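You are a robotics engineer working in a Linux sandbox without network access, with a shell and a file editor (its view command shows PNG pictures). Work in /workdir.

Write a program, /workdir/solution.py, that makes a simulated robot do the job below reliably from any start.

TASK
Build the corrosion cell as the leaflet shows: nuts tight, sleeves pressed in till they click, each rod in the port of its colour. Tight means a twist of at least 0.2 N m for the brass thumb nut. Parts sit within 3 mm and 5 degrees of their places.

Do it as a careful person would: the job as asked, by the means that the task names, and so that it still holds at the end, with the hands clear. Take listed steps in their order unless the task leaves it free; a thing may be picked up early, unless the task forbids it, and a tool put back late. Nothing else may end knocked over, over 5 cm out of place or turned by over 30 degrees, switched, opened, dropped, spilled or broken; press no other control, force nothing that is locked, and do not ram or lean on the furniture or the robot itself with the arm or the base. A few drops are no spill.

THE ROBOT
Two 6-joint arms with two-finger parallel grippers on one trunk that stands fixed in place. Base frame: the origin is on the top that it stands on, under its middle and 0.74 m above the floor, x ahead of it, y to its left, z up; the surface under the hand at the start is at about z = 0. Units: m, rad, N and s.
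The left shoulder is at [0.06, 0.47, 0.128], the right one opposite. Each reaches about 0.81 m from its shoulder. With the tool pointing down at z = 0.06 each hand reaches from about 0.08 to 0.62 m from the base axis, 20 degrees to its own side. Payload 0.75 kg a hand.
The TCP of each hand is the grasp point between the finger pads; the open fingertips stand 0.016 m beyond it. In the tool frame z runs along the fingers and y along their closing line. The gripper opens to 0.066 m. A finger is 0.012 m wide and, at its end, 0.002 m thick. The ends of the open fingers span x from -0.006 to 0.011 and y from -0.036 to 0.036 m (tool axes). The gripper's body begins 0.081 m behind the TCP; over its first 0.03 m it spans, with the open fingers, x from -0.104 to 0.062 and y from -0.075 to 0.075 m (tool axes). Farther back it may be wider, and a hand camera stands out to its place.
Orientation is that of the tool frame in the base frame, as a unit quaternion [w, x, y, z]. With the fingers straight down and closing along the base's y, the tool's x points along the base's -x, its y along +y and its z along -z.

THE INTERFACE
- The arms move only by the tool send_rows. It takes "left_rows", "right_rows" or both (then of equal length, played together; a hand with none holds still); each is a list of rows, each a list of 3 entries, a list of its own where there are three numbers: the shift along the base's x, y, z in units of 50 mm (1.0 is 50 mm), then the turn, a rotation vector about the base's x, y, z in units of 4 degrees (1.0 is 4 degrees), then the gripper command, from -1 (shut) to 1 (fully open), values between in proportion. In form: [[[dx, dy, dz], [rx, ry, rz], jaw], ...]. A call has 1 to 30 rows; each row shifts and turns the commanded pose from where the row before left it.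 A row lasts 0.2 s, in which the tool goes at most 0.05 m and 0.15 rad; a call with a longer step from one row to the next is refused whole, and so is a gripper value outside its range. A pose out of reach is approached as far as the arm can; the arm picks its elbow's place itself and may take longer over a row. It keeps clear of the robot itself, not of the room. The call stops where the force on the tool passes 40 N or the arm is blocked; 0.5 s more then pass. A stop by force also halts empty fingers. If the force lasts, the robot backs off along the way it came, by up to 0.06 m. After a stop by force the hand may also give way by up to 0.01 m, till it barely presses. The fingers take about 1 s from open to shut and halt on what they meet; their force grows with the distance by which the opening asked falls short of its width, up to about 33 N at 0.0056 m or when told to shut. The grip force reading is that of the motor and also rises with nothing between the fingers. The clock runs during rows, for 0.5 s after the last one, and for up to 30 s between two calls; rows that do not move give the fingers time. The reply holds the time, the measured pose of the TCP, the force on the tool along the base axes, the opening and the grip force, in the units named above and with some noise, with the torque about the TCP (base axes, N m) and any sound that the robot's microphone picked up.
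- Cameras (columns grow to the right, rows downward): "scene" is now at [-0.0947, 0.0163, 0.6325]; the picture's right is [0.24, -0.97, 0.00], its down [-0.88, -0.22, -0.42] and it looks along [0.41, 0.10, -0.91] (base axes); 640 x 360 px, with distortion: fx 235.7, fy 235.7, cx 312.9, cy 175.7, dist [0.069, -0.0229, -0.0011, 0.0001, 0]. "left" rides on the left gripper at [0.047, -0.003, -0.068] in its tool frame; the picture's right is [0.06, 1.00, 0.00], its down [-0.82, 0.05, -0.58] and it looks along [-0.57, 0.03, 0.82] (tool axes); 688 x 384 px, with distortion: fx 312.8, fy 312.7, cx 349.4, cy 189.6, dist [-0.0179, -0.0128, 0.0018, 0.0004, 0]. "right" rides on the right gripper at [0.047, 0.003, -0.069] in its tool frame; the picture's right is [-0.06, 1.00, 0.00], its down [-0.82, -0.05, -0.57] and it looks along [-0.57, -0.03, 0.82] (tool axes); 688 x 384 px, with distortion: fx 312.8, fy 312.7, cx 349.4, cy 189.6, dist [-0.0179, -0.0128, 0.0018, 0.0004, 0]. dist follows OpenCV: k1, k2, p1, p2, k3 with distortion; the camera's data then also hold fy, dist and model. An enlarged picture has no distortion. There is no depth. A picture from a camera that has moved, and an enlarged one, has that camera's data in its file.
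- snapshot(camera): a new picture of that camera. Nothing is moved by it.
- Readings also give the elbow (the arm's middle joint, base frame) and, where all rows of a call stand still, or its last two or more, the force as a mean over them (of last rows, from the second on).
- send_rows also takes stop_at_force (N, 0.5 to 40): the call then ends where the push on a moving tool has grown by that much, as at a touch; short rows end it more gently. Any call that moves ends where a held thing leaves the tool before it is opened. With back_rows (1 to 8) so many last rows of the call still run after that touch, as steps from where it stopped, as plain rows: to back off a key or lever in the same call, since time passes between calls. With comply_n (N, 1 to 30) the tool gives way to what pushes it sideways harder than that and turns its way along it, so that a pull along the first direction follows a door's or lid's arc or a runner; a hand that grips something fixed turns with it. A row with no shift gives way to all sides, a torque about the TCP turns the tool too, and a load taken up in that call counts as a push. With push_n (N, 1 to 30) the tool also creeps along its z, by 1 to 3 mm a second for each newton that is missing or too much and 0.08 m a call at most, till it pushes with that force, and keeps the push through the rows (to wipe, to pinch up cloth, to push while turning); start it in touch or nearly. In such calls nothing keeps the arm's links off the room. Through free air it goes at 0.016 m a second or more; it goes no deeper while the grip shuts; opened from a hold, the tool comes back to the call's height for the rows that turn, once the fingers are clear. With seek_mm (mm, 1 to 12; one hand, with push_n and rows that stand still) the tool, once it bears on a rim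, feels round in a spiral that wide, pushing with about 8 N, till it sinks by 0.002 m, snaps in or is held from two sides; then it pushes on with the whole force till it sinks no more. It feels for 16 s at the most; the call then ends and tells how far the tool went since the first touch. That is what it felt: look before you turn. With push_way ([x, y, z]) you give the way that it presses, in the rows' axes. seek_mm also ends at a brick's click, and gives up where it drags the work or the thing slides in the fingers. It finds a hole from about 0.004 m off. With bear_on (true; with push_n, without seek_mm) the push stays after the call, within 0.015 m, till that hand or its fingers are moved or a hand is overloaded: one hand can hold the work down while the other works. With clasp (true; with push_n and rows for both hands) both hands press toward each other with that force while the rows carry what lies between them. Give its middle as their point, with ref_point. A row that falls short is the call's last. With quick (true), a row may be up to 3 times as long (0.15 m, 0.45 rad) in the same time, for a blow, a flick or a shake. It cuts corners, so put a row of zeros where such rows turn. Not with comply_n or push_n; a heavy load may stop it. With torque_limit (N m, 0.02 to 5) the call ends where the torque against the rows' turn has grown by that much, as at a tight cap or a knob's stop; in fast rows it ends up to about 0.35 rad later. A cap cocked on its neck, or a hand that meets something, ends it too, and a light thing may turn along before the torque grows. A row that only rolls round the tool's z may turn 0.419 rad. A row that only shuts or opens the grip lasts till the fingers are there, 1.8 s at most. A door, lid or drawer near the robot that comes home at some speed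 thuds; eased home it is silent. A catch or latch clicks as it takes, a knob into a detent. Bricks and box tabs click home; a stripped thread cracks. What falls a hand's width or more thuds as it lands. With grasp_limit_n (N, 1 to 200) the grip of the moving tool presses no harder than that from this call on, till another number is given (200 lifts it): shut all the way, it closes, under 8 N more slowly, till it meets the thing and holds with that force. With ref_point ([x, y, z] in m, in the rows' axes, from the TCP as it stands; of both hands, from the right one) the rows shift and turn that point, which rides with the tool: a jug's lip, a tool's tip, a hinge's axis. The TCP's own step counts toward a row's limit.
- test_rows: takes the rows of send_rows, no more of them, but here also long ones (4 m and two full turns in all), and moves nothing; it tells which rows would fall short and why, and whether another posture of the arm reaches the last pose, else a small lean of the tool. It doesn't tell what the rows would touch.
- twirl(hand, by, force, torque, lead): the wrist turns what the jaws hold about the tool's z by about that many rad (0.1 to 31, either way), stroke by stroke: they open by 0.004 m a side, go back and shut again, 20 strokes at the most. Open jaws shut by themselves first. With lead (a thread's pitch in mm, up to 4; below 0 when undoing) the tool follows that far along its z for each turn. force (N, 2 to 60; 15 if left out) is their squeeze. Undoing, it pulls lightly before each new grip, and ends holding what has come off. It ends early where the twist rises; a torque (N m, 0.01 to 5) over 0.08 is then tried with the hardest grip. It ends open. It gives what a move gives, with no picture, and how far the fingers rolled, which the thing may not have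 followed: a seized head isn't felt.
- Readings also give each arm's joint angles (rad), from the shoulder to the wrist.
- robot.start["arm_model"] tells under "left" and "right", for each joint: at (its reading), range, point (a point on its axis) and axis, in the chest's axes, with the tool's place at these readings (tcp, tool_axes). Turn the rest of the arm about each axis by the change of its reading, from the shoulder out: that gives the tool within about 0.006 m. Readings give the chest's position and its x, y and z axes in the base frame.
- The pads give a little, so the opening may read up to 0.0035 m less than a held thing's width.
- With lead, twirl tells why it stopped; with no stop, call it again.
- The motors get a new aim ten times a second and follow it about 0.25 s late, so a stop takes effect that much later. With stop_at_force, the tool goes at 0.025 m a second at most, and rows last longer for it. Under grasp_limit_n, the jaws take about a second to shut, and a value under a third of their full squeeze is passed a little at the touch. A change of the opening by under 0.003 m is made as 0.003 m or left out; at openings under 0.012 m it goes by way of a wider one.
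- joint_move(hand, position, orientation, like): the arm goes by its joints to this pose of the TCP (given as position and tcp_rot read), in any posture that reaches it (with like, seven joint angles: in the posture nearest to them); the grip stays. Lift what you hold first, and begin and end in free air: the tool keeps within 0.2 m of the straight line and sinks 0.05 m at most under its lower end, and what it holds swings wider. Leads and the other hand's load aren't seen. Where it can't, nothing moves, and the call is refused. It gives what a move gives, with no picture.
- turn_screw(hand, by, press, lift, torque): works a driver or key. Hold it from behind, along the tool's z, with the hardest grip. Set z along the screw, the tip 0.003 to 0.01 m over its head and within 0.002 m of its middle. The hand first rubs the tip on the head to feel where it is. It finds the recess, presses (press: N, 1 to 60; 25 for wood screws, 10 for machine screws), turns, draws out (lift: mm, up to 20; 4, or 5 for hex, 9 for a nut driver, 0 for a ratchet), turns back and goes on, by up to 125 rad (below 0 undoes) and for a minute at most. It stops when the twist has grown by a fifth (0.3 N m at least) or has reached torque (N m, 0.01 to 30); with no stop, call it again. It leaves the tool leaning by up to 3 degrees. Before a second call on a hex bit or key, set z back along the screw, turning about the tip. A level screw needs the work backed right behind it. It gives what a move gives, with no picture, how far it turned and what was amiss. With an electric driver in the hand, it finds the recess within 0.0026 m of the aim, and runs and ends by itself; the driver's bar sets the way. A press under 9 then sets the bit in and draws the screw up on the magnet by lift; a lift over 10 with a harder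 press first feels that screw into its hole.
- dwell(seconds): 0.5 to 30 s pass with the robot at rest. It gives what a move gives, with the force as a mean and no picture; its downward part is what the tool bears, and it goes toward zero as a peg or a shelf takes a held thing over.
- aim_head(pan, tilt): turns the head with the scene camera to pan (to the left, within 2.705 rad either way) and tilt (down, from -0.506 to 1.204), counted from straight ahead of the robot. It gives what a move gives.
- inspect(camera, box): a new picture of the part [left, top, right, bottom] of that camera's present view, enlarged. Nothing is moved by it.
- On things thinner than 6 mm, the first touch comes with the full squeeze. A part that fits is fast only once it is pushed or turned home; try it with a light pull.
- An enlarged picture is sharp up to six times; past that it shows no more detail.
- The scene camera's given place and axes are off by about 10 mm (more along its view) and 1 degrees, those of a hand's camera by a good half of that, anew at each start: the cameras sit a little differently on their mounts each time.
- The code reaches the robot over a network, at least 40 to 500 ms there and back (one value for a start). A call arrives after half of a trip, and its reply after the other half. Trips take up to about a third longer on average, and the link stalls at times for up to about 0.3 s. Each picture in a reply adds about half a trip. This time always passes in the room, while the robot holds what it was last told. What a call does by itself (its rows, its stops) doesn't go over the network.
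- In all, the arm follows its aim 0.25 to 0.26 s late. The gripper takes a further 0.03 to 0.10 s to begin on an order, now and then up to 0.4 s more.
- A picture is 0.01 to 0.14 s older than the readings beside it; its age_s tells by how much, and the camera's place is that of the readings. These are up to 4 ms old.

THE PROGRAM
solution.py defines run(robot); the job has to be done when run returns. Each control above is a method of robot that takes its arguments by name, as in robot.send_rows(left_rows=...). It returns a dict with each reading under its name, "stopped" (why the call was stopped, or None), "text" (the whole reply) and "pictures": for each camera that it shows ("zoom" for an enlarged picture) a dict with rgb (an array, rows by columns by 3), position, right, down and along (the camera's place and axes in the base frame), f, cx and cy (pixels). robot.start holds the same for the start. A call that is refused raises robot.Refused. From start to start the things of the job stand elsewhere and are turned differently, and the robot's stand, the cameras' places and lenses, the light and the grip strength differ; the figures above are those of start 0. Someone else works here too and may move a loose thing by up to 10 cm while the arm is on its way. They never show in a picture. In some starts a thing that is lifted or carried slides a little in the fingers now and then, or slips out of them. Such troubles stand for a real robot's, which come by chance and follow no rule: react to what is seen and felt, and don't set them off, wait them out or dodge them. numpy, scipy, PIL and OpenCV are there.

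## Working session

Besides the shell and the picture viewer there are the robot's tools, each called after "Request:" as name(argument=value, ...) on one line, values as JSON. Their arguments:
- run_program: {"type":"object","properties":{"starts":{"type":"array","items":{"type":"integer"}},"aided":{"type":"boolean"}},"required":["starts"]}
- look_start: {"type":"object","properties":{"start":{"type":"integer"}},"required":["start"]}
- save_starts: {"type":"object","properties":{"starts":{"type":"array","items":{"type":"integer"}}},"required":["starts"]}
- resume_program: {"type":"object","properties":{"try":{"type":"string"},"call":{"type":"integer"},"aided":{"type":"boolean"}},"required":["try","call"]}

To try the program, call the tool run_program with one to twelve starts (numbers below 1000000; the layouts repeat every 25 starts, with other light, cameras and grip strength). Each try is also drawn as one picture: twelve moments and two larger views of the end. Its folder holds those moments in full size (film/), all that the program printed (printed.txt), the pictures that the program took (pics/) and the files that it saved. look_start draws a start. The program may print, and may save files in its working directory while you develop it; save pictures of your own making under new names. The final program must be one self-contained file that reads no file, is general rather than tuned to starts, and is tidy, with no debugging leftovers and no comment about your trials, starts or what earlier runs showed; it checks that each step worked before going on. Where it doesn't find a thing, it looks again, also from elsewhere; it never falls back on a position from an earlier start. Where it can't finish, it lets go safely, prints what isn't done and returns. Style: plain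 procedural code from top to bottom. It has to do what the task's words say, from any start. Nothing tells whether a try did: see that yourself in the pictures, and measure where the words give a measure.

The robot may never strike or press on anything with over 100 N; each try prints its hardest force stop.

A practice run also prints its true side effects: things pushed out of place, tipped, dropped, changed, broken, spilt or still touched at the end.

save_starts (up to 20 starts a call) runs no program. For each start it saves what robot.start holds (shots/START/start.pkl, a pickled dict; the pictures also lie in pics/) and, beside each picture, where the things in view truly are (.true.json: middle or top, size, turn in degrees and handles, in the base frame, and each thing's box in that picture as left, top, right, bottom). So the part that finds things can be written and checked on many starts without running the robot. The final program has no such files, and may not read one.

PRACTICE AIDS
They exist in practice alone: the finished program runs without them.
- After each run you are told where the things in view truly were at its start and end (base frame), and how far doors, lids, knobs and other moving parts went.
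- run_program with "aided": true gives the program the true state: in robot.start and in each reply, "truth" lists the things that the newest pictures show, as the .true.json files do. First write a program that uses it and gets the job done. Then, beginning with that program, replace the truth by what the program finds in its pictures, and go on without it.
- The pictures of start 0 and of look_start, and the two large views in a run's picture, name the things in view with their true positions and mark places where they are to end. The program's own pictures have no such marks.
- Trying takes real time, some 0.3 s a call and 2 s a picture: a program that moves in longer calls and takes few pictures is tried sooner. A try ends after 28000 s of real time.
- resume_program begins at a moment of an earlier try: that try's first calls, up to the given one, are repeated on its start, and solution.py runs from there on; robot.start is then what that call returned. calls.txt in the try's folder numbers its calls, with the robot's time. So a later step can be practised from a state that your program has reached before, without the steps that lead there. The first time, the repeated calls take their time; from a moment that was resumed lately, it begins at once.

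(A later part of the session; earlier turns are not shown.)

```bash
cd /workdir; cat src/c_vision* src/e_look*
```

```text
# ---------------------------------------------------------------- pictures

BENCH_GREEN = np.array([0.81, 1.0, 0.87])


def given_pose(picture):
    u, _, v = np.linalg.svd(np.c_[picture["right"], picture["down"], picture["along"]])
    return pose(picture["position"], u @ v)


def balanced(rgb, tint):
    """The colours without their cast; glare stays white."""
    glare, rgb = np.clip((rgb - np.float32(235)) / 20, 0, 1), rgb * np.float32(tint)
    return rgb + glare * (rgb.max(2, keepdims=True) - rgb)


def make_view(picture, camera, tint=None):
    """A picture with its lens and the pose of its camera."""
    rgb = picture["rgb"] if tint is None else balanced(picture["rgb"], tint)
    return {"rgb": cv2.GaussianBlur(rgb.astype(np.float32), (0, 0), 0.7), "camera": camera,
            "f": np.array([picture["f"], picture.get("fy", picture["f"])]),
            "centre": np.array([picture["cx"], picture["cy"]]),
            "dist": np.array(picture.get("dist", np.zeros(5)), float),
            "size": np.array(picture["rgb"].shape[1::-1]), "hidden": None}


def tint_of(picture):
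    """The gains that give the bench its usual green in a camera's picture of it."""
    view = make_view(picture, given_pose(picture))
    pixels = project(view, lattice(0.1, 0.6, -0.55, 0.55, 0, 0, 0.005))
    pixels = pixels[in_sight(view, pixels)]
    if len(pixels) < 50:
        return np.ones(3)
    colours = sample(view["rgb"], pixels[None])[0] + 1
    hues = (colours / colours[:, 1:2])[colours[:, 1] > 0.6 * np.percentile(colours[:, 1], 85)]
    alike = [(abs(hues - hue).max(1) < 0.025) * (hue[0] * hue[2] < 0.9) for hue in hues[::len(hues) // 200 + 1]]
    most = max(alike, key=np.sum)
    return BENCH_GREEN / np.median(hues[most], axis=0) if most.any() else np.ones(3)


def mosaic(tiles, camera, tint, f=950.0):
    """One view made of enlarged pictures that were taken from the same place."""
    corners = np.array([(np.array(c) - (t["cx"], t["cy"])) / t["f"] * f for t in tiles
                        for c in ((0, 0), t["rgb"].shape[1::-1])])
    centre, size = -corners.min(0), np.ptp(corners, axis=0).astype(int)
    total = np.zeros((size[1], size[0], 4), np.float32)
    for t in tiles:
        s = f / t["f"]
        M = np.array([[s, 0, centre[0] - s * t["cx"]], [0, s, centre[1] - s * t["cy"]]])
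        layers = np.dstack([balanced(t["rgb"], tint), np.ones(t["rgb"].shape[:2], np.float32)])
        tile = cv2.warpAffine(layers, M, tuple(size.tolist()))
        both = (tile[..., 3] > 0.99) & (total[..., 3] > 0.99)
        if both.any():
            tile[..., :3] *= (total[both][:, :3] / total[both][:, 3:]).mean(0) / tile[both][:, :3].mean(0)
        total += tile
    picture = {"rgb": total[..., :3] / np.maximum(total[..., 3:], 1e-3), "f": f, "cx": centre[0], "cy": centre[1]}
    return dict(make_view(picture, camera), hidden=(total[..., 3] < 0.5).astype(np.uint8))


def project(view, points):
    """Pixels of points; those far outside the lens's field land far outside the picture."""
    X = (np.asarray(points, float) - view["camera"][:3, 3]) @ view["camera"][:3, :3]
    n = X[..., :2] / np.maximum(X[..., 2:], 0.003)
    x, y, k = n[..., 0], n[..., 1], view["dist"]
    r2 = np.minimum(x * x + y * y, 3.0)
    s = 1 + r2 * (k[0] + r2 * (k[1] + r2 * k[4]))
    xy = np.clip(x * y, -3, 3)
    bent = np.stack([x * s + 2 * k[2] * xy + k[3] * (r2 + 2 * np.minimum(x * x, 3)),
                     y * s + 2 * k[3] * xy + k[2] * (r2 + 2 * np.minimum(y * y, 3))], -1)
    return np.where(X[..., 2:] > 0.003, view["centre"] + view["f"] * bent, -1e4)


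def on_plane(view, pixels, z):
    """Where the rays through these pixels meet the level plane at height z."""
    K = np.array([[view["f"][0], 0, view["centre"][0]], [0, view["f"][1], view["centre"][1]], [0, 0, 1]])
    n = cv2.undistortPoints(np.array(pixels, float).reshape(-1, 1, 2), K, view["dist"]).reshape(-1, 2)
    rays = np.c_[n, np.ones(len(n))] @ view["camera"][:3, :3].T
    eye = view["camera"][:3, 3]
    return eye + rays * ((z - eye[2]) / np.minimum(rays[:, 2], -1e-3))[:, None]


def sample(image, pixels):
    m = np.clip(pixels, -50, 5000).astype(np.float32)
    shape = m.shape[:-1]
    m = m.reshape(-1, shape[-1], 2)
    out = cv2.remap(image, m, None, cv2.INTER_LINEAR, borderMode=cv2.BORDER_REPLICATE)
    return out.reshape(shape + image.shape[2:])


def in_sight(view, pixels, margin=3):
    ok = ((pixels > margin) & (pixels < view["size"] - 1 - margin)).all(-1)
    if view["hidden"] is not None:
        i = np.clip(pixels, 0, view["size"] - 1).astype(int)
        ok &= view["hidden"][i[..., 1], i[..., 0]] == 0
    return ok


# ---------------------------------------------------------------- fitting edge models
# A model has rims (x, y, z, radius), flanks (x, y, z0, z1, radius) of upright
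# cylinders, and solids (x, y, z0, z1, radius) that hide what lies behind them.

def blocked(solids, points, eye):
    """Which points are hidden from the eye by one of these upright cylinders."""
    out = np.zeros(len(points), bool)
    d = eye - points
    dz = np.where(abs(d[:, 2]) < 1e-9, 1e-9, d[:, 2])
    flat = np.maximum((d[:, :2] ** 2).sum(1), 1e-12)
    for x, y, z0, z1, radius in solids:
        a, b = (z0 + 0.3 * MM - points[:, 2]) / dz, (z1 - 0.3 * MM - points[:, 2]) / dz
        first, last = np.maximum(np.minimum(a, b), 0), np.minimum(np.maximum(a, b), 1)
        to = np.array([x, y]) - points[:, :2]
        t = np.clip((to * d[:, :2]).sum(1) / flat, first, np.maximum(first, last))
        out |= (first < last) & (np.linalg.norm(to - t[:, None] * d[:, :2], axis=1) < radius - 0.15 * MM)
    return out


def outline(model, T, view, others=(), spacing=3.0):
    """Visible edge points of a model at pose T: points, tangents (both in its frame) and edge numbers."""
    eye = apply(inverse(T), view["camera"][:3, 3])
    step = spacing * length(eye - (0, 0, model["middle"])) / view["f"][0]
    points, tangents, numbers = [], [], []
    for x, y, z, radius in model["rims"]:
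        a = np.linspace(0, 2 * math.pi, int(np.clip(2 * math.pi * radius / step, 16, 160)), endpoint=False)
        points.append(np.c_[x + radius * np.cos(a), y + radius * np.sin(a), np.full(len(a), z)])
        tangents.append(np.c_[-np.sin(a), np.cos(a), 0 * a])
        numbers.append(np.full(len(a), len(numbers)))
    for x, y, z0, z1, radius in model["flanks"]:
        toward = math.atan2(eye[1] - y, eye[0] - x)
        spread = math.acos(min(1.0, radius / max(math.hypot(eye[0] - x, eye[1] - y), 1e-6)))
        z = np.linspace(z0, z1, int(np.clip((z1 - z0) / step, 4, 30)) if spread > 0.3 else 0)
        both = [np.c_[np.tile(np.add((x, y), polar(radius, toward + s * spread)), (len(z), 1)), z] for s in (1, -1)]
        points.append(np.vstack(both))
        tangents.append(np.repeat([UP, -UP], len(z), axis=0))
        numbers.append(np.full(2 * len(z), len(numbers)))
    points, tangents, numbers = np.vstack(points), np.vstack(tangents), np.concatenate(numbers)
    ok = ~blocked(model["solids"], points, eye) & in_sight(view, project(view, apply(T, points)))
    for solids, S in others:
        wider = [(x, y, z0 - MM, z1 + MM, r + MM) for x, y, z0, z1, r in solids]
        ok &= ~blocked(wider, apply(inverse(S) @ T, points), apply(inverse(S), view["camera"][:3, 3]))
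    return points[ok], tangents[ok], numbers[ok]


def edge_normals(view, T, points, tangents):
    pixels = project(view, apply(T, points))
    along = project(view, apply(T, points + 1e-4 * tangents)) - pixels
    normals = np.c_[along[:, 1], -along[:, 0]]
    return pixels, normals / np.maximum(np.linalg.norm(normals, axis=1), 1e-9)[:, None]


def find_edges(view, pixels, normals, reach):
    """Offset and contrast of the clearest edge near each pixel, along its normal."""
    t = np.arange(-reach - 1, reach + 1.01, 0.5)
    profile = sample(view["rgb"], pixels[:, None] + normals[:, None] * t[:, None])
    level = profile.mean((1, 2))[:, None]
    slope = np.linalg.norm(profile[:, 3:] - profile[:, :-3], axis=2) / np.sqrt(level / 100 + 0.15)
    t = t[:-3] + 0.75
    peak = np.zeros_like(slope)
    peak[:, 1:-1] = slope[:, 1:-1] * (slope[:, 1:-1] >= slope[:, 2:]) * (slope[:, 1:-1] > slope[:, :-2])
    i = np.clip((np.sqrt(peak) / (1 + (t / reach) ** 2)).argmax(1), 1, len(t) - 2)
    k = np.arange(len(pixels))
    a, b, c = slope[k, i - 1], slope[k, i], slope[k, i + 1]
    return t[i] + 0.25 * np.clip((a - c) / np.minimum(a - 2 * b + c, -1e-6), -1, 1), peak[k, i]


def fit_edges(views, edges_of, guess, doubt, reach, faint=6.0):
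    """Moves a pose from the guess till the edges lie on the pictures' edges.

    doubt is the guess's spread along and about its own axes, reach the widest
    search in metres. Returns the pose, the share of edge points that were met
    and the pose's covariance.
    """
    doubt = np.maximum(np.array(doubt, float), 1e-7)
    T, share, weight = guess, 0.0, np.diag(1 / doubt ** 2)
    for part in (1.0, 1.0, 0.6, 0.35, 0.2, 0.1, 0.0, 0.0):
        rows, offsets, trust, scales = [], [], [], []
        for view in views:
            points, tangents = edges_of(T, view)[:2]
            if len(points) < 6:
                continue
            distance = length(apply(T, points.mean(0)) - view["camera"][:3, 3])
            window = max(2.0, part * reach * view["f"][0] / distance)
            pixels, normals = edge_normals(view, T, points, tangents)
            offset, contrast = find_edges(view, pixels, normals, window)
            rows.append(np.stack([((project(view, apply(nudged(T, 1e-5 * e), points)) - pixels) * normals).sum(1)
                                  for e in np.eye(6)], 1) / 1e-5)
            offsets.append(offset)
            trust.append(np.clip(contrast / faint - 0.5, 0, 1))
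            scales.append(np.full(len(points), window / 3))
        if not rows:
            return guess, 0.0, np.diag(doubt ** 2)
        J, offset, trust, scale = np.vstack(rows), *map(np.concatenate, (offsets, trust, scales))
        back, x = difference(T, guess), np.zeros(6)
        for widen in (3, 2, 1, 1, 1):
            w = trust / (1 + ((offset - J @ x) / (scale * widen)) ** 2) ** 2 / (3 * scale) ** 2
            weight = J.T @ (J * w[:, None]) + np.diag(1 / doubt ** 2)
            x = np.linalg.solve(weight, J.T @ (w * offset) + back / doubt ** 2)
        T = nudged(T, x)
        share = float(((abs(offset - J @ x) < 1.0) & (trust > 0.3)).mean()) * min(1.0, len(offset) / 30)
    return T, share, np.linalg.inv(weight)


def fit_model(views, model, guess, doubt, reach, others=()):
    return fit_edges(views, lambda T, view: outline(model, T, view, others), guess, doubt, reach, model["faint"])


def evidence(view, model, T, others):
    """How many edge points a model at T explains, beyond what clutter would; those out of sight count against it."""
    points, tangents, _ = outline(model, T, view, others)
    if len(points) < 12:
        return 0.0
    pixels, normals = edge_normals(view, T, points, tangents)
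    aside = max(4, 1.5 * MM * view["f"][0] / length(apply(T, points.mean(0)) - view["camera"][:3, 3]))
    offsets, contrasts = np.stack([find_edges(view, pixels + normals * d, normals, 2.5) for d in (0, aside, -aside)], 1)
    met = (abs(offsets) < 1.2) * np.clip(contrasts / (2 * model["faint"]), 0, 1)
    whole = len(outline(model, T, dict(view, hidden=None, centre=view["centre"] + 2000, size=view["size"] + 4000))[0])
    return float(((1, -0.25, -0.25) @ met - 0.4).sum()) - 0.12 * (whole - len(points))


def share_above_grain(view, model, T, others):
    """The share of a faint model's edge points at which the picture changes much more than it does round them."""
    points, tangents, _ = outline(model, T, view, others)
    if len(points) < 12:
        return 0.0
    pixels, normals = edge_normals(view, T, points, tangents)
    across = sample(view["rgb"], pixels[:, None] + normals[:, None] * np.arange(-24, 25)[:, None]).mean(2)
    across = cv2.blur(np.log(across + 15), (1, 5))
    slope = abs(across[:, 2:] - across[:, :-2])
    return float((slope[:, 22:25].max(1) > 4 * np.median(slope)).mean())


def edge_scores(view, model, T, shifts, blur, others=()):
    """How well the model's edges meet the picture's when it is shifted by each of these."""
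    points, tangents, _ = outline(model, T, view, others)
    if len(points) < 12:
        return np.zeros(len(shifts))
    some = np.linspace(0, len(points) - 1, min(len(points), 110)).astype(int)
    normals = edge_normals(view, T, points[some], tangents[some])[1]
    pixels = project(view, apply(T, points[some]) + shifts[:, None])
    low = np.clip(pixels.min((0, 1)) - 4 * blur, 0, view["size"] - 8).astype(int)
    high = np.clip(pixels.max((0, 1)) + 4 * blur, low + 8, view["size"]).astype(int)
    soft = np.sqrt(cv2.GaussianBlur(view["rgb"][low[1]:high[1], low[0]:high[0]], (0, 0), blur) + 15) * 20
    du, dv = (sample(cv2.Sobel(soft, cv2.CV_32F, *d) / 8 * blur * 2.5, pixels - low) for d in ((1, 0), (0, 1)))
    across = np.linalg.norm(du * normals[:, :1] + dv * normals[:, 1:], axis=2)
    along = np.linalg.norm(du * normals[:, 1:] - dv * normals[:, :1], axis=2)
    seen = in_sight(view, pixels)
    return (np.tanh((across - along) / (2 * model["faint"])) * seen).sum(1) / np.maximum(seen.sum(1), 0.7 * len(some))


def search_model(view, model, guess, radius, doubt, others=(), alternatives=(), count=4):
    """Fits of a model at the best matching places within a radius of the guess or its alternatives, the best first."""
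    distance = length(apply(guess, (0, 0, model["middle"])) - view["camera"][:3, 3])
    step = max(radius / 45, 0.8 * MM, 1.5 * distance / view["f"][0])
    ticks = np.arange(-int(radius / step), int(radius / step) + 1) * step
    shifts = np.array([(x, y, 0) for x in ticks for y in ticks if math.hypot(x, y) <= radius])
    blur, starts = max(1.0, 0.6 * step * view["f"][0] / distance), []
    for T in (guess, *alternatives):
        scores = edge_scores(view, model, T, shifts, blur, others)
        for _ in range(count):
            i = scores.argmax()
            starts.append((scores[i], shifted(T, shifts[i])))
            scores[np.linalg.norm(shifts - shifts[i], axis=1) < 3 * step] = -1
    starts.sort(key=lambda start: -start[0])
    fits = [fit_model([view], model, T, doubt, 2 * step + doubt[2] / 2, others) for _, T in starts[:count]]
    return sorted(fits, key=lambda fit: -fit[1])


# ---------------------------------------------------------------- the hand cameras

UPRIGHT = 0.004                 # how far, in rad, a standing part may seem to lean to a calibrated camera
LOOK = np.array([-0.31, 0.0, 0.951])    # the line of sight, in the tool's axes, that stays clear of the fingers


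def finger_mask(view, hand, opening):
    mask = np.zeros(view["size"][::-1], np.uint8)
    for s in (1, -1):
        corners = [(x * MM, s * (y * MM + opening / 2), (16 - h) * MM) for h in (0, 20, 40, 58)
                   for x in finger_section(h)[:2] for y in finger_section(h)[2:]]
        pixels = np.clip(project(view, apply(hand, corners)), -4000, 4000)
        cv2.fillConvexPoly(mask, cv2.convexHull(pixels.astype(np.int32)), 1)
    return cv2.dilate(mask, np.ones((3, 3), np.uint8), iterations=2 + int(view["f"][0] / 300))


def zoom_box(view, points, least):
    """The box of a camera's whole picture that holds these points, at least `least` pixels wide."""
    pixels = np.clip(project(view, points), 0, view["size"])
    shape = view["size"] / view["size"][0]
    span = min(view["size"][0], max(least, *((np.ptp(pixels, axis=0) + 16) / shape))) * shape
    corner = np.clip((pixels.min(0) + pixels.max(0) - span) / 2, 0, view["size"] - span)
    return [int(v) for v in (*corner, *(corner + span))]


def given_shift(arm, picture):
    """How far from its usual place on the hand a picture says that the camera sits."""
    side = arm["side"]
    return apply(inverse(forward(side, encoders(arm))), picture["position"]) - CAMERA_MOUNT[side][:3, 3]


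def look(arm, points=None):
    """A calibrated view from the hand's camera, enlarged on these points if some are given.

    The pose that the picture gives for its camera tells the joints' angles more finely than their readings do.
    """
    side, robot = arm["side"], arm["robot"]
    box = None
    if points is not None:
        box = zoom_box(make_view(robot.start["pictures"][side], camera_at(arm)), points, 120)
    if box is None or box[2] - box[0] > 600:
        picture = listen(arm, robot.snapshot(camera=side))["pictures"][side]
    else:
        picture = listen(arm, robot.inspect(camera=side, box=box))["pictures"]["zoom"]
    q = backward(side, given_pose(picture) @ inverse(arm["given"]))
    if q is not None and abs(q - arm["q"]).max() < 0.03:
        arm["q"] = q
    view = make_view(picture, camera_at(arm), arm["tint"])
    hidden = finger_mask(view, hand_at(arm), arm["width"])
    return dict(view, hidden=hidden, q=arm["q"], given=given_pose(picture), shift=given_shift(arm, picture))


def extent(kind, T, margin=0.0):
    """The corners of a box round a part."""
    r, top = MODELS[kind]["radius"] + margin, MODELS[kind]["top"]
    return apply(T, [polar(r, a) + (z,) for a in np.arange(8) * math.pi / 4 for z in (0, top)])


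def finger_edges(opening):
    t = np.linspace(0.08, 0.95, 16)[:, None]
    lines = [(edge + (0, opening / 2, 0)) * (1, s, 1) for s in (1, -1) for edge in FINGER_EDGES]
    return (np.vstack([a + (b - a) * t for a, b in lines]),
            np.vstack([np.tile((b - a) / length(b - a), (len(t), 1)) for a, b in lines]))


def calibrate_fingers(arm):
    """Finds the fingers in the hand's own camera, which sits differently on its mount each time."""
    side, views = arm["side"], []
    for opening in (0.02, FULL_OPENING):
        set_opening(arm, opening)
        picture = arm["robot"].inspect(camera=side, box=[170, 90, 530, 290])["pictures"]["zoom"]
        views.append(dict(make_view(picture, CAMERA_MOUNT[side]), edges=finger_edges(arm["width"])))
    steps = lattice(-1, 1, -1, 1, -1, 1, 1) * (0.008, 0.008, 0.012)
    guesses = [pose(CAMERA_MOUNT[side][:3, :3] @ step) for step in steps]
    T, share, _ = max((fit_edges(views, lambda T, view: view["edges"], guess, [0.007] * 3 + [0.012] * 3, 0.006, 12)
                       for guess in guesses), key=lambda fit: fit[1])
    note('fingers',side,'%.2f'%share,[v['edges'][0][16,1]*2e3 for v in views],difference(np.eye(4),T)*1e3)
    if share < 0.42:
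        return False
    arm["mount"] = arm["fingers"] = inverse(T) @ CAMERA_MOUNT[side]
    return True


def robust_fit(misfit, x, priors):
    """Gauss-Newton steps on residuals in units of their spread; large ones, but for the priors, count less."""
    for _ in range(3):
        r = misfit(x)
        J = np.stack([(misfit(x + 1e-5 * e) - r) / 1e-5 for e in np.eye(len(x))], 1)
        w = np.ones(len(r))
        for _ in range(5):
            step = np.linalg.lstsq(J * w[:, None], -r * w, rcond=None)[0]
            w[priors:] = (1 + ((r + J @ step)[priors:] / 2.5) ** 2) ** -0.5
        x = x + step
    return x


def calibrate_arm(arm):
    """Fits the joints' offsets and the camera's mount to all sightings of large parts so far."""
    side, sightings = arm["side"], arm["sightings"]
    shift = np.mean([s["shift"] for s in sightings], axis=0)
    arm["given"] = shifted(CAMERA_MOUNT[side], shift if length(shift) > MM else 0)
    for s in sightings:
        q = backward(side, s["given"] @ inverse(arm["given"]))
        s["q"] = s["q"] if q is None else q
    marks = {s["mark"]: inverse(arm["base"]) @ camera_at(arm, s["q"]) @ s["seen"] for s in sightings}
    spread = np.array([0.001, 0.006, 0.008, 0.04, 0.04, 0.04, 0.002, 0.001, 0.003, 0.005, 0.008, 0.005])

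    def unpack(x):
        places = {mark: upright(T[0, 3] + d[0], T[1, 3] + d[1], 0, yaw_of(T) + d[2])
                  for (mark, T), d in zip(marks.items(), x[12:].reshape(-1, 3))}
        return x[:6], nudged(np.eye(4), x[6:12]) @ arm["fingers"], places

    def misfit(x):
        offsets, mount, places = unpack(x)
        return np.concatenate([x[:12] / spread] + [
            s["weight"] @ difference(s["seen"], inverse(forward(side, s["q"] + offsets) @ mount) @ places[s["mark"]])
            for s in sightings])

    x = np.r_[arm["offsets"], difference(np.eye(4), arm["mount"] @ inverse(arm["fingers"])), np.zeros(3 * len(marks))]
    arm["offsets"], arm["mount"], places = unpack(robust_fit(misfit, x, 12))
    return {mark: arm["base"] @ T for mark, T in places.items()}


def add_sighting(arm, view, T, covariance, mark):
    floor = np.diag([0.2 * MM] * 3 + [0.001] * 3) ** 2
    arm["sightings"].append({"q": view["q"], "given": view["given"], "shift": view["shift"], "mark": mark,
                             "seen": inverse(view["camera"]) @ T,
                             "weight": np.linalg.inv(np.linalg.cholesky(covariance + floor))})
    return calibrate_arm(arm)[mark]


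def viewpoint(arm, target, distance, heading=0.0, pitch=0.0, margin=0.02):
    """A clear pose that has the camera look at a point, with about this heading (from the arm's own) and pitch."""
    side, balls, around = arm["side"], balls_of(arm), obstacles(arm["things"], [arm["load"]])
    wishes = [(abs(turn) + 2.5 * abs(lean) + 12 * far, turn, lean, far)
              for turn in np.arange(-9, 9) * 20 * DEG for lean in np.arange(-3, 5) * 10 * DEG
              for far in (0, 0.04, 0.09)]
    best = None
    for cost, turn, lean, far in sorted(wishes):
        if best is not None and cost >= best[0]:
            break
        R = tool_axes(bearing(side, target) + heading + turn, pitch + lean)
        T = pose(target - R @ (LOOK * (distance + far) + CAMERA_MOUNT[side][:3, 3]), R)
        q = joints_for(arm, T)
        if q is not None and (best is None or cost + strain(q) < best[0]):
            if clearance(side, q, T, balls, around) > margin:
                best = (cost + strain(q), T)
    if best is None:
        raise Trouble("the %s arm finds no place to look from" % side)
    return best[1]


def screens(things, part):
    """The things near a part that may hide some of it."""
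    return [(MODELS[t["kind"]]["solids"], t["pose"]) for t in things
            if t is not part and t["kind"] in MODELS and t["pose"] is not None and apart(t["pose"], part["pose"]) < 0.2]
```

```bash
cd /workdir; cat src/d_motion*
```

```text
# ---------------------------------------------------------------- moving

ENCODER_STEP = 2 * math.pi / 4096
DITHER = (1.6, -1.4, 1.2, -1.0, 0.8, -0.5, 0.0)
SHOULDER_JOINT = np.eye(6)[1]
STIFFNESS = np.array([43, 240, 210, 10, 30, 9])     # of the joints, in N m/rad
SMALL_PARTS = 0.018         # a route keeps above this height, for parts that have not been seen


class Trouble(Exception):
    """A step did not work out as planned."""


def new_arm(robot, side, things, sounds):
    arm = {"robot": robot, "side": side, "things": things, "sounds": sounds, "parked": False,
           "opening": FULL_OPENING, "load": None, "hold": None, "grip": None, "slim": 0.0,
           "base": np.eye(4), "offsets": np.zeros(6), "bias": np.zeros(6), "drift": np.zeros(3),
           "given": CAMERA_MOUNT[side], "fingers": CAMERA_MOUNT[side], "mount": CAMERA_MOUNT[side], "sightings": [],
           "tint": tint_of(robot.start["pictures"][side])}
    take_reply(arm, robot.start)
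    lose_command(arm)
    return arm


def listen(arm, reply):
    for line in reply["text"].splitlines():
        if "heard" in line:
            arm["sounds"] += re.findall(r"snap|click|pop", line)
    return reply


def clicks(arm):
    """How many push fits have been heard to click home and not to pop out again."""
    return len(arm["sounds"]) - 2 * arm["sounds"].count("pop")


def encoders(arm):
    """The angles of the arm's six joints as its last move left them."""
    q = np.array(arm["reply"][arm["side"] + "_joint angles"])[[0, 1, 3, 4, 5, 6]]
    return np.round(q / ENCODER_STEP) * ENCODER_STEP * ((-1, 1, 1, -1, 1, -1) if arm["side"] == "left" else 1)


def take_reply(arm, reply):
    arm["reply"] = reply
    arm["q"] = encoders(arm)
    arm["width"] = reply[arm["side"] + "_gripper_width"]
    arm["force"] = np.array(reply[arm["side"] + "_ft_force"])
    return listen(arm, reply)


def hand_at(arm, q=None):
    """Where the hand truly is at these joint readings (the latest, if none are given)."""
    return arm["base"] @ forward(arm["side"], (arm["q"] if q is None else q) + arm["offsets"])


def camera_at(arm, q=None):
    return hand_at(arm, q) @ arm["mount"]


def reach_of(arm, T):
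    return length((T[:3, 3] - SHOULDER[arm["side"]])[:2])


def joints_for(arm, T):
    """The joint readings that put the hand at T; None if the arm cannot take them."""
    q = backward(arm["side"], inverse(arm["base"]) @ T)
    if q is None or (q < JOINT_LOW).any() or (q > JOINT_HIGH).any():
        return None
    q = q - arm["offsets"]
    return None if reach_of(arm, T) < 0.27 and room_at_base(arm["side"], q) < -2 * MM else q


def need_joints(arm, T):
    q = joints_for(arm, T)
    if q is None:
        raise Trouble("a pose is out of the %s arm's reach" % arm["side"])
    return q


def strain(q):
    """How awkward a posture is: nearly stretched, twisted or close to a joint's end."""
    return (6 * max(0, 0.8 - q[2]) ** 2 + 25 * max(0, 0.56 - q[2]) + 0.3 * q[3] ** 2 + 0.02 * q[5] ** 2
            + 8 * max(0, abs(q[5]) - 2.8) + 8 * max(0, q[4] - 2.05) + 3 * max(0, 0.6 - q[4])
            + 6 * max(0, q[2] - 2.65) + 4 * max(0, -1.3 - q[1]))


def leverage(q):
    """The lever, in m, with which the arm's weight bears on its shoulder."""
    return (rot_y(q[1]) @ UPPER_ARM)[0] + 0.62 * FOREARM * math.sin(q[1] + q[2])


def friction(q):
    """How far each joint trails its command, in rad."""
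    return np.array([2.5, 3.3 + 35 * abs(leverage(q)), 8, 3.3, 4.5, 2]) * 0.001


def command_for(arm, q):
    """The pose to command so that the sagging joints come to rest at q."""
    return forward(arm["side"], q - arm["bias"] - np.array([0, 68 * leverage(q) - 2, 6, 0, 2.5, 0]) * 0.001)


def lose_command(arm):
    """After a stop the arm holds about the pose that it stood in, but its command is not known exactly."""
    arm["aim"], arm["command"], arm["sure"] = arm["q"].copy(), command_for(arm, arm["q"]), False


def regain_command(arm):
    """Sets the commanded pose outright, in free air."""
    side, arm["bias"] = arm["side"], np.zeros(6)
    T = command_for(arm, arm["aim"])
    x, y, z, w = Rotation.from_matrix(T[:3, :3]).as_quat().tolist()
    try:
        reply = arm["robot"].joint_move(hand=side, position=T[:3, 3].tolist(), orientation=[w, x, y, z],
                                        like=list(arm["reply"][side + "_joint angles"]))
        arm["sure"] = not take_reply(arm, reply)["stopped"]
    except arm["robot"].Refused:
        pass
    arm["command"] = T


def rows_between(poses, opening):
    """Rows that lead through these poses."""
    rows, jaw = [], float(np.clip(2 * opening / FULL_OPENING - 1, -1, 1))
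    for A, B in zip(poses, poses[1:]):
        shift, turn = B[:3, 3] - A[:3, 3], rot_log(B[:3, :3] @ A[:3, :3].T)
        rolls = length(shift) < 1e-9 and length(np.cross(turn, A[:3, 2])) < 1e-9
        n = max(1, math.ceil(max(length(shift) / 0.048, length(turn) / (0.41 if rolls else 0.145))))
        rows += [[np.round(shift / n / 0.05, 7).tolist(), np.round(turn / n / (4 * DEG), 7).tolist(), jaw]] * n
    return rows


def play(arm, path, **options):
    """Runs the joints through a path, a row for each step. Returns why it stopped, or None."""
    commands = [arm["command"]] + [command_for(arm, q) for q in path]
    rows, arm["parked"] = rows_between(commands, arm["opening"]), False
    for i in range(0, len(rows), 30):
        reply = take_reply(arm, arm["robot"].send_rows(**{arm["side"] + "_rows": rows[i:i + 30]}, **options))
        if reply["stopped"] or "push_n" in options or "out of reach" in reply["text"]:
            lose_command(arm)
            return reply["stopped"]
    arm["aim"], arm["command"] = np.array(path[-1]), commands[-1]
    return None


def play_freely(arm, path):
    stopped = play(arm, path)
    if stopped:
        raise Trouble("the %s arm was stopped on its way: %s" % (arm["side"], stopped))


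def set_opening(arm, opening, **options):
    arm["opening"] = opening
    return play(arm, [arm["aim"]], **options)


def shut(arm, force=200):
    set_opening(arm, 0.0, grasp_limit_n=force)


def roll(arm, to, step=0.4, **options):
    """Turns the last joint alone."""
    start = arm["aim"][5]
    angles = np.linspace(start, to, 1 + math.ceil(abs(to - start) / step + 1e-6))
    return play(arm, [np.r_[arm["aim"][:5], a] for a in angles], **options)


def learn_sag(arm, gain):
    """Takes over a share of the gap between the joints' readings and what the command should give."""
    gap = gain * (arm["q"] - arm["aim"])
    arm["aim"], arm["bias"] = arm["aim"] + gap, arm["bias"] + gap


def against_friction(start, path):
    """The path with each joint led by its friction while it moves, and centred again at the end."""
    steps = np.diff(np.vstack([start] + list(path)), axis=0)
    lead = friction(path[-1]) * np.tanh(steps * len(path) / 0.002)
    return list(np.array(path) + lead) + [path[-1] + lead[-1], path[-1]]


def straight_path(arm, A, B, step):
    shift, turn = B[:3, 3] - A[:3, 3], rot_log(B[:3, :3] @ A[:3, :3].T)
    n = max(1, math.ceil(max(length(shift) / step, length(turn) / (step * 5))))
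    return [need_joints(arm, pose(A[:3, 3] + shift * t, rot_exp(turn * t) @ A[:3, :3]))
            for t in np.arange(1, n + 1) / n]


def glide(arm, T, step=0.012):
    """Moves the hand straight to T."""
    play_freely(arm, against_friction(arm["aim"], straight_path(arm, hand_at(arm, arm["aim"]), T, step)))


def lift(arm, height):
    """Raises the hand from where it stands: straight while the arm reaches, and the rest at the shoulder."""
    T = hand_at(arm)
    straight = next(h for h in np.linspace(height, 0, 9) if h == 0 or joints_for(arm, raised(T, h)) is not None)
    if straight > 0:
        glide(arm, raised(T, straight), 0.01)
    if straight < height:
        play_freely(arm, [arm["aim"] - SHOULDER_JOINT * (height - straight) * t for t in (0.7, 1.4, 2.1)])


def settle(arm, T, level=1.0 * MM, height=1.5 * MM, tries=4):
    """Corrects the hand till it reads as being at T."""
    for attempt in range(tries):
        error = hand_at(arm)[:3, 3] - T[:3, 3]
        if length(error[:2]) < level and abs(error[2]) < height:
            return
        learn_sag(arm, 0.9 if attempt == 0 else 0.6)
        glide(arm, T)


def balls_of(arm):
    balls = hand_points(arm, max(arm["opening"], arm["width"]))
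    return balls if arm["load"] is None else np.vstack([balls, load_points(arm["load"]["kind"], arm["grip"])])


def ways_up(arm, q, gap):
    """Ever longer chains of postures that rise from q: straight where that is clear, else aslant or at the shoulder."""
    chains = [[q]]
    for height in (0.04, 0.04, 0.05, 0.06, 0.07):
        last = chains[-1][-1]
        sideways = [(0, 0)] + [polar(0.4 * height, a) for a in np.arange(6) * math.pi / 3]
        ups = [joints_for(arm, shifted(hand_at(arm, last), (x, y, height))) for x, y in sideways]
        ups = [up for up in ups if up is not None and up[2] > 0.55 and abs(up - last).max() < 0.8]
        ups.append(last + (0, -0.12, 0, 0, min(0.1, max(0, 2.12 - last[4])), 0))
        rooms = [min(0.025, gap(up), 0.006 + gap((last + up) / 2), 0.009 + gap((3 * last + up) / 4)) for up in ups]
        chains.append(chains[-1] + [next(up for up, room in zip(ups, rooms) if room > max(rooms) - 0.003)])
    return chains


def route(arm, goal):
    """Joint waypoints to the goal that keep clear of everything, by way of raised poses where needed."""
    side, start, balls = arm["side"], arm["aim"], balls_of(arm)
    tubes, boxes = obstacles(arm["things"], [arm["load"]])
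    around = np.vstack([tubes, (0, 0, -1, SMALL_PARTS, 9, -1)]), boxes
    gap = lambda q: clearance(side, q, hand_at(arm, q), balls, around)
    ends = [(hand_at(arm, q)[:3, 3], min(gap(q), 0.015) - 0.002) for q in (start, goal)]

    @functools.cache
    def is_clear(a, b, margin):
        a, b = np.array(a), np.array(b)
        n = 2 + int(length((b - a) * (0.6, 0.6, 0.45, 0.2, 0.22, 0.11)) / 0.012)
        for t in sorted(np.arange(1, n + 1) / n, key=lambda t: (t * 7.3) % 1):
            q = a + (b - a) * t
            p = hand_at(arm, q)[:3, 3]
            if gap(q) < min([margin] + [g + 0.15 * max(0, length(p - e) - 0.02) for e, g in ends]):
                return False
        return True

    ups, downs = ways_up(arm, start, gap), ways_up(arm, goal, gap)
    for across, rising in ((0.022, 0.022), (0.022, 0.008), (0.022, 0.0), (0.01, 0.0), (0.003, -0.003)):
        for i, j in sorted(np.ndindex(6, 6), key=lambda ij: (sum(ij), abs(ij[0] - ij[1]))):
            way = ups[i] + downs[j][::-1]
            legs = [(tuple(a), tuple(b)) for a, b in zip(way, way[1:])]
            if is_clear(*legs.pop(i), across) and all(is_clear(*leg, rising) for leg in legs):
                note('route',across,rising,(i,j,[round(gap(q)*1e3) for q in way])) if rising<0.02 else 0
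                return way
    raise Trouble("the %s arm finds no clear way" % side)


def travel_joints(arm, goal):
    """Goes to a posture by a clear route, easing in and out."""
    way = np.array(route(arm, goal))
    marks = [0.0]
    for a, b in zip(way, way[1:]):
        A, B = forward(arm["side"], a), forward(arm["side"], b)
        marks.append(marks[-1] + max(1e-6, length(B[:3, 3] - A[:3, 3]) / 0.04, abs(b - a).max() / 0.14))
    n = math.ceil(marks[-1] * (1.0 if arm["load"] is None else 1.3)) + 3
    pace = np.minimum(1.0, np.minimum(np.arange(1, n + 1), np.arange(n, 0, -1)) / 3)
    at = np.cumsum(pace) / pace.sum() * marks[-1]
    path = np.stack([np.interp(at, marks, way[:, j]) for j in range(6)], 1)
    shake = [goal + (friction(goal) + 0.0015) * a for a in DITHER[2:]]
    if arm["sure"]:
        play_freely(arm, list(path[:-1]) + shake)
    else:
        play_freely(arm, path)
        regain_command(arm)
        play_freely(arm, shake)
    learn_sag(arm, 0.8)


def travel(arm, T):
    park(arm["other"])
    travel_joints(arm, need_joints(arm, T))


def park(arm):
    """Lifts the arm out of the other's way and of the scene camera's view."""
    if not arm["parked"]:
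        travel_joints(arm, np.array([0.55 if arm["side"] == "left" else -0.55, -0.35, 1.5, 0.0, 1.75, 0.0]))
        arm["parked"] = True
```

```bash
cd /workdir; cat src/f_find*
```

```text
# ---------------------------------------------------------------- finding the parts in a view

BENCH = (-0.04, 0.68, -0.62, 0.64)      # the part of the bench within the arms' reach: least and most x and y
CELL = 2 * MM                           # the pixel of a map of the bench
SURE = {"jar": 0.45, "nut": 0.5}       # the share of a model's edges that has to be met, where it is not 0.7

# Hue and its spread in degrees, least and most saturation, least and most value.
COLOURS = {
    "bench": (139, 9, 0.14, 0.3, 0.5, 1.3), "glass": (140, 22, 0.09, 0.42, 0.45, 1.3),
    "steel": (185, 29, 0.06, 0.3, 0.4, 1.15), "white": (0, 180, 0, 0.135, 0.95, 9), "black": (0, 180, 0, 0.14, 0, 0.62),
    "brass": (48, 22, 0.13, 1, 0.25, 9), "orange": (15, 8, 0.45, 1, 0.5, 9), "red": (3, 9, 0.5, 1, 0.35, 9),
    "yellow": (50, 9, 0.6, 1, 0.5, 9), "green": (131, 14, 0.45, 1, 0.3, 9), "blue": (216, 14, 0.4, 1, 0.3, 9),
    "purple": (268, 20, 0.28, 1, 0.3, 9)}

# How a part looks from above: the colours that it may show, and in mm at which height and between which radii.
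SPOTS = {"stand": (["steel"], 14, 0, 77), "gasket": (["orange"], 8, 43, 57), "lid": (["white"], 10, 48, 78),
         "nut": (["brass", "white"], 10, 5, 13), "sleeve": (["black"], 14, 0, 10),
         **{colour + " rod": ([colour], 8, 0, 9) for colour, _ in PORTS}}


def painted(view, colour):
    """Which pixels have a colour, with the light set such that the green bench looks as usual."""
    if "hsv" not in view:
        few = view["rgb"][::4, ::4].reshape(-1, 3) + 1
        green = few[(abs(few / few[:, 1:2] - BENCH_GREEN).max(1) < 0.06) & (few[:, 1] > 45)]
        bench = np.median(green, axis=0) if len(green) > 200 else 185 * BENCH_GREEN
        view["hsv"] = cv2.cvtColor((view["rgb"] / bench * BENCH_GREEN).astype(np.float32), cv2.COLOR_RGB2HSV)
    hue, spread, s0, s1, v0, v1 = COLOURS[colour]
    h, s, v = cv2.split(view["hsv"])
    match = (abs((h - hue + 180) % 360 - 180) <= spread) & (s >= s0) & (s <= s1) & (v >= v0) & (v <= v1)
    return match.astype(np.float32)


def bench_map(view, layer, z):
    """A layer of the picture laid out on the level plane at height z; zero where that is out of sight."""
    x, y = np.meshgrid(np.arange(*BENCH[:2], CELL), np.arange(*BENCH[2:], CELL))
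    pixels = project(view, np.dstack([x, y, np.full(x.shape, z)]))
    return sample(layer, pixels) * in_sight(view, pixels)


def map_place(score):
    row, column = np.unravel_index(score.argmax(), score.shape)
    return np.array([BENCH[0] + column * CELL, BENCH[2] + row * CELL])


def kernel_axes(reach, yaw=0.0):
    ticks = np.arange(-int(reach / CELL), int(reach / CELL) + 1) * CELL
    x, y = np.meshgrid(ticks, ticks)
    return x * math.cos(yaw) + y * math.sin(yaw), y * math.cos(yaw) - x * math.sin(yaw)


def mean_under(layer, kernel):
    kernel = kernel.astype(np.float32) / np.count_nonzero(kernel)
    return cv2.filter2D(layer, -1, kernel, borderType=cv2.BORDER_CONSTANT)


def colour_score(view, name, foot):
    """A map of how well a part's colour fills its shape and not the ring round it."""
    colours, z, hole, radius = SPOTS[name]
    r = np.hypot(*kernel_axes((1.3 * radius + 10) * MM)) / MM
    body, ring = (r >= hole) & (r <= radius), (r > 1.15 * radius + 4) & (r <= 1.3 * radius + 10)
    seen = bench_map(view, np.ones(view["size"][::-1], np.float32), foot + z * MM)
    layers = [bench_map(view, painted(view, colour), foot + z * MM) for colour in colours]
    return np.max([mean_under(layer, body) / np.maximum(mean_under(seen, body), 0.6)
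                   - mean_under(layer, ring) / np.maximum(mean_under(seen, ring), 0.3) for layer in layers], axis=0)


def glass_score(view):
    """A map of how clearly the bench darkens inside the two rims of a jar."""
    x, y = kernel_axes(0.056)
    rim = (abs(np.hypot(x, y) - 0.05) < 0.0025) / 0.05
    shade, score = np.log(cv2.GaussianBlur(view["rgb"][..., 0], (0, 0), 1) + 10), 0
    for z in (0.001, 0.081):
        level = cv2.GaussianBlur(bench_map(view, shade, z), (0, 0), 0.8)
        dx, dy = (cv2.Sobel(level, cv2.CV_32F, *d) / 8 for d in ((1, 0), (0, 1)))
        glass = cv2.erode(bench_map(view, painted(view, "glass"), z), np.ones((5, 5)))
        weight = glass / np.hypot(np.hypot(dx, dy), 0.012)
        score = score + (mean_under(dx * weight, x * rim) + mean_under(dy * weight, y * rim)) / 2
    return score


def spots(view, name, count, foot):
    """The places where a part of this name may be, the clearest first."""
    score, radius = (glass_score(view), 50) if name == "jar" else (colour_score(view, name, foot), SPOTS[name][3])
    places = []
    while len(places) < count and score.max() > 0.2:
        places.append(map_place(score))
        row, column = np.unravel_index(score.argmax(), score.shape)
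        cv2.circle(score, (int(column), int(row)), int(1.35 * radius * MM / CELL), 0, -1)
    return places


def likely_turns(view, kind, T):
    """How a keyed part may be turned: the lid by the colours of its ports, the stand by its studs."""
    turns = np.arange(120) * 3 * DEG
    poses = [T @ upright(0, 0, 0, turn) for turn in turns]
    if kind == "lid":
        ring = np.array([polar(11, a) + (0,) for a in np.arange(8) * math.pi / 4])
        scores = sum(sample(painted(view, colour), project(view, [apply(P, (port + ring) * MM) for P in poses])).sum(1)
                     for colour, port in PORTS[1:])
        return [turns[np.convolve(np.tile(scores, 3), np.hanning(7), "same")[120:240].argmax()]]
    studs = dict(MODELS[kind], rims=MODELS[kind]["rims"][2:])
    scores = np.array([edge_scores(view, studs, P, np.zeros((1, 3)), 1.5)[0] for P in poses])
    best = turns[scores.argmax()]
    return [best + a * DEG for a in (0, 110, 125, -110, -125)]


def fit_part(view, kind, guess, radius, lean, others=()):
    """Fits a standing part within a radius of a guess, however it is turned. Returns pose, share and covariance."""
    model, keyed = MODELS[kind], kind in KEYED
    doubt = [0.004, 0.004, 0.3 * lean, lean, lean, 0.05 if keyed else 0]
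    plain = dict(model, rims=model["rims"][:2], flanks=[]) if keyed else model
    fit = search_model(view, plain, guess, radius, doubt, others)[0]
    if not keyed:
        return fit
    fits = [fit_model([view], model, fit[0] @ upright(0, 0, 0, turn), doubt, 0.004, others)
            for turn in likely_turns(view, kind, fit[0])]
    return max(fits, key=lambda fit: fit[1])


def find_parts(view, kind, count, things, foot=0.0):
    """Poses of up to so many parts of one kind that stand where nothing is known to be."""
    model, found = MODELS[kind], []
    taken = [(t["pose"], MODELS[t["kind"]]["radius"]) for t in things if t["kind"] in MODELS and t["pose"] is not None]
    for place in spots(view, kind, count + (14 if model["radius"] < 0.02 else 3), foot):
        guess = upright(*place, foot)
        others = screens(things, {"pose": guess})
        T, share, _ = fit_part(view, kind, guess, 0.006 + 0.25 * model["radius"], 0.025, others)
        note('  spot',kind,place*1e3,fmt(T),'%.2f'%share)
        middle = on_plane(view, project(view, apply(T, (0, 0, model["middle"]))), foot + model["middle"])[0]
        T = upright(*middle[:2], foot, yaw_of(T))
        if share > SURE.get(kind, 0.7) and all(apart(T, P) > 0.75 * (model["radius"] + radius) for P, radius in taken):
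            found.append(T)
            taken.append((T, model["radius"]))
        if len(found) == count:
            break
    return found


def best_placing(score_of, yaws, least):
    scores = [(score.max(), map_place(score), yaw) for yaw in yaws for score in [score_of(yaw)]]
    best, place, yaw = max(scores, key=lambda entry: entry[0])
    note('  placing',place*1e3,yaw/DEG,'%.2f'%best)
    return upright(*place, 0, yaw) if best > least else None


def find_leaflet(view):
    """The middle of the leaflet's lower edge; its x points behind the leaflet."""
    paper, bench = (bench_map(view, painted(view, colour), 0.0) for colour in ("white", "bench"))

    def score_of(yaw):
        x, y = kernel_axes(0.26, yaw)
        sheet = (x > 0) & (x < 0.03) & (abs(y) < 0.215)
        return mean_under(paper - bench, sheet) - mean_under(paper, (abs(x) < 0.03) & (abs(y) < 0.255) & ~sheet)

    return best_placing(score_of, np.arange(-15, 16) * 2 * DEG, 0.15)


def cap_map(view, colour):
    """Where a rod with a cap of this colour seems to stand in the rack."""
    layer = bench_map(view, painted(view, colour), HANDLING[rod_kind(colour)]["height"] + 0.005)
    return mean_under(layer, np.hypot(*kernel_axes(0.01)) < 0.009)


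def find_rack(view):
    """The rack's pose, from its dark body and the row of caps above it."""
    caps = np.max([cap_map(view, colour) for colour in {colour for colour, _ in PORTS}], axis=0)
    dark = bench_map(view, painted(view, "black"), 0.04)

    def score_of(yaw):
        x, y = kernel_axes(0.17, yaw)
        slots = np.min([np.hypot(x, y - slot) for slot in RACK_SLOTS], axis=0) < 0.004
        body, ends = (abs(x) < 0.02) & (abs(y) < 0.138), (abs(x) < 0.02) & (abs(abs(y) - 0.155) < 0.01)
        return mean_under(caps, slots) + mean_under(dark, body) - 0.5 * mean_under(dark, ends)

    return best_placing(score_of, np.arange(-45, 45) * 2 * DEG, 0.7)


def find_rods(view, rack, rods):
    """Gives those of the rods whose colour shows above a slot of the rack their pose."""
    places = apply(rack, [(0, slot, 0.042 - RACK_DEPTH) for slot in RACK_SLOTS])
    cells = ((places[:, :2] - (BENCH[0], BENCH[2])) / CELL)[None]
    match = np.array([sample(cv2.dilate(cap_map(view, rod["colour"]), np.ones((9, 9))), cells)[0] for rod in rods])
    note('  rods',match.max(1))
    for i, j in zip(*linear_sum_assignment(-match * [[1.0 if rod["pose"] is None else 1.1] for rod in rods])):
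        if match[i, j] > 0.3:
            rods[i]["pose"] = pose(places[j])


def tube_points(tubes):
    return [[(*np.add((x, y), polar(radius + MM, a)), z) for a in np.arange(16) * math.pi / 8 for z in (z0, z1)]
            for x, y, z0, z1, radius, _ in tubes]


def hiding(view, things):
    """The view with the robot's feet and these things blanked out, but for what shows through the jar."""
    shapes = tube_points(ROBOT_FEET)
    for thing in things:
        T, kind = thing["pose"], thing["kind"]
        if T is None or kind == "jar":
            continue
        if kind == "leaflet":
            shapes.append(apply(T, [(x, y, z) for x, z in ((0, 0), (0.17, 0.27)) for y in (-0.22, 0.22)]))
        elif kind == "rack":
            shapes.append(apply(T, lattice(-0.021, 0.021, -0.14, 0.14, 0, 0.043, 1)))
        else:
            shapes += [apply(T, points) for points in tube_points(MODELS[kind]["tubes"])]
    hidden = np.zeros(view["size"][::-1], np.uint8) if view["hidden"] is None else view["hidden"].copy()
    for points in shapes:
        pixels = project(view, points)
        pixels = np.clip(pixels[pixels[:, 0] > -1e4], -4000, 6000)
        if len(pixels) > 2:
            cv2.fillConvexPoly(hidden, cv2.convexHull(pixels.astype(np.int32)), 1)
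    return dict(view, hidden=hidden)


def take_stock(things, view, whole=True):
    """Looks in a view, of the whole bench or a part of it, for the things that have no pose; the large ones first."""
    leaflet, rack, mark = the(things, "leaflet"), the(things, "rack"), cell_mark(things)
    if leaflet["pose"] is None:
        leaflet["pose"] = find_leaflet(view)
    for kind in ("lid", "cell", "gasket", "rod", "jar") + (("nut", "sleeve") if whole else ()):
        lost = [thing for thing in ([mark] if kind == "cell" else loose(things, kind)) if thing["pose"] is None]
        if lost and kind == "rod":
            before_leaflet = hiding(view, [thing for thing in things if thing["kind"] in ("stand", "lid")])
            found = find_rack(before_leaflet) if whole or rack["pose"] is None else None
            rack["pose"] = rack["pose"] if found is None else found
            if rack["pose"] is not None:
                standing = [rod for rod in loose(things, "rod") if rod["pose"] is None or not fallen(rod["pose"])]
                find_rods(before_leaflet, rack["pose"], standing)
        elif lost:
            foot = mark["seat"][2, 3] if kind == "cell" else 0.0
            for thing, T in zip(lost, find_parts(hiding(view, things), lost[0]["kind"], len(lost), things, foot)):
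                set_pose(things, thing, T)


# ---------------------------------------------------------------- small parts that may have fallen

LEVELS = np.array([0, 15.4, 42, 104]) * MM      # of the bench, the stand's foot, the rack and the lid
LEAST_EVIDENCE, CLEAR_EVIDENCE = 24, 45

# How a part may come to rest: its tilt in degrees, in how many directions, and how much that is favoured.
LIES = [(0, 1, 1.0), (180, 1, 1.0), (90, 24, 1.0), (25, 8, 0.85), (155, 8, 0.85)]
ROD_LIES = [(88, 36, 1.0), (75, 36, 1.0), (100, 36, 1.0), (60, 36, 0.85)]


def stray_places(view, part, things):
    """The places, on the bench or on other things, where a patch of a small part's colour shows in a view."""
    view = hiding(view, [thing for thing in things if thing["kind"] in SMALL + ("leaflet",)])
    places = np.reshape([(*spot, level) for level in LEVELS for spot in spots(view, part["name"], 8, level)], (-1, 3))
    ring = np.array([polar(0.03, a) + (0,) for a in HEADINGS])
    on_bench = lambda place: sample(painted(view, "bench"), project(view, place + ring)[None]).mean() > 0.3
    return [place for place, gap in zip(places, distances(places + 0.008 * UP, obstacles(things)))
            if gap > -0.002 and (on_bench(place) if place[2] == 0 else gap < 0.014)
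            and abs(place[1]) < 0.585 and min(length((place - foot)[:2]) for foot in SHOULDER.values()) > 0.118]


def fit_any_way(view, kind, place, radius, others):
    """Fits a small part that stands or lies near a place. Returns the evidence for it, its pose and its share."""
    model, fits = MODELS[kind], []
    for tilt, count, favour in ROD_LIES if "rod" in kind else LIES:
        directions = np.arange(count) * 2 * math.pi / count
        guess, *more = [resting(kind, rot_z(a) @ rot_y(tilt * DEG), place) for a in directions]
        lean, starts = (0.15, 6) if more else (0.02, 3)
        doubt = [0.004] * 3 + [lean, lean, 0]
        for T, share, _ in search_model(view, model, guess, radius, doubt, others, more, starts):
            afloat = np.clip(100 * (abs(LEVELS - lowest(kind, T)).min() - 2 * MM), 0, 0.4)
            fits.append((evidence(view, model, T, others) * favour * (1 - afloat), T, share))
    note('  any way',[(round(e),round(s,2),round(tilt_of(T)/DEG),round(lowest(kind,T)*1e3)) for e,T,s in sorted(fits,key=lambda f:-f[0])[:5]])
    return max(fits, key=lambda fit: fit[0])
```

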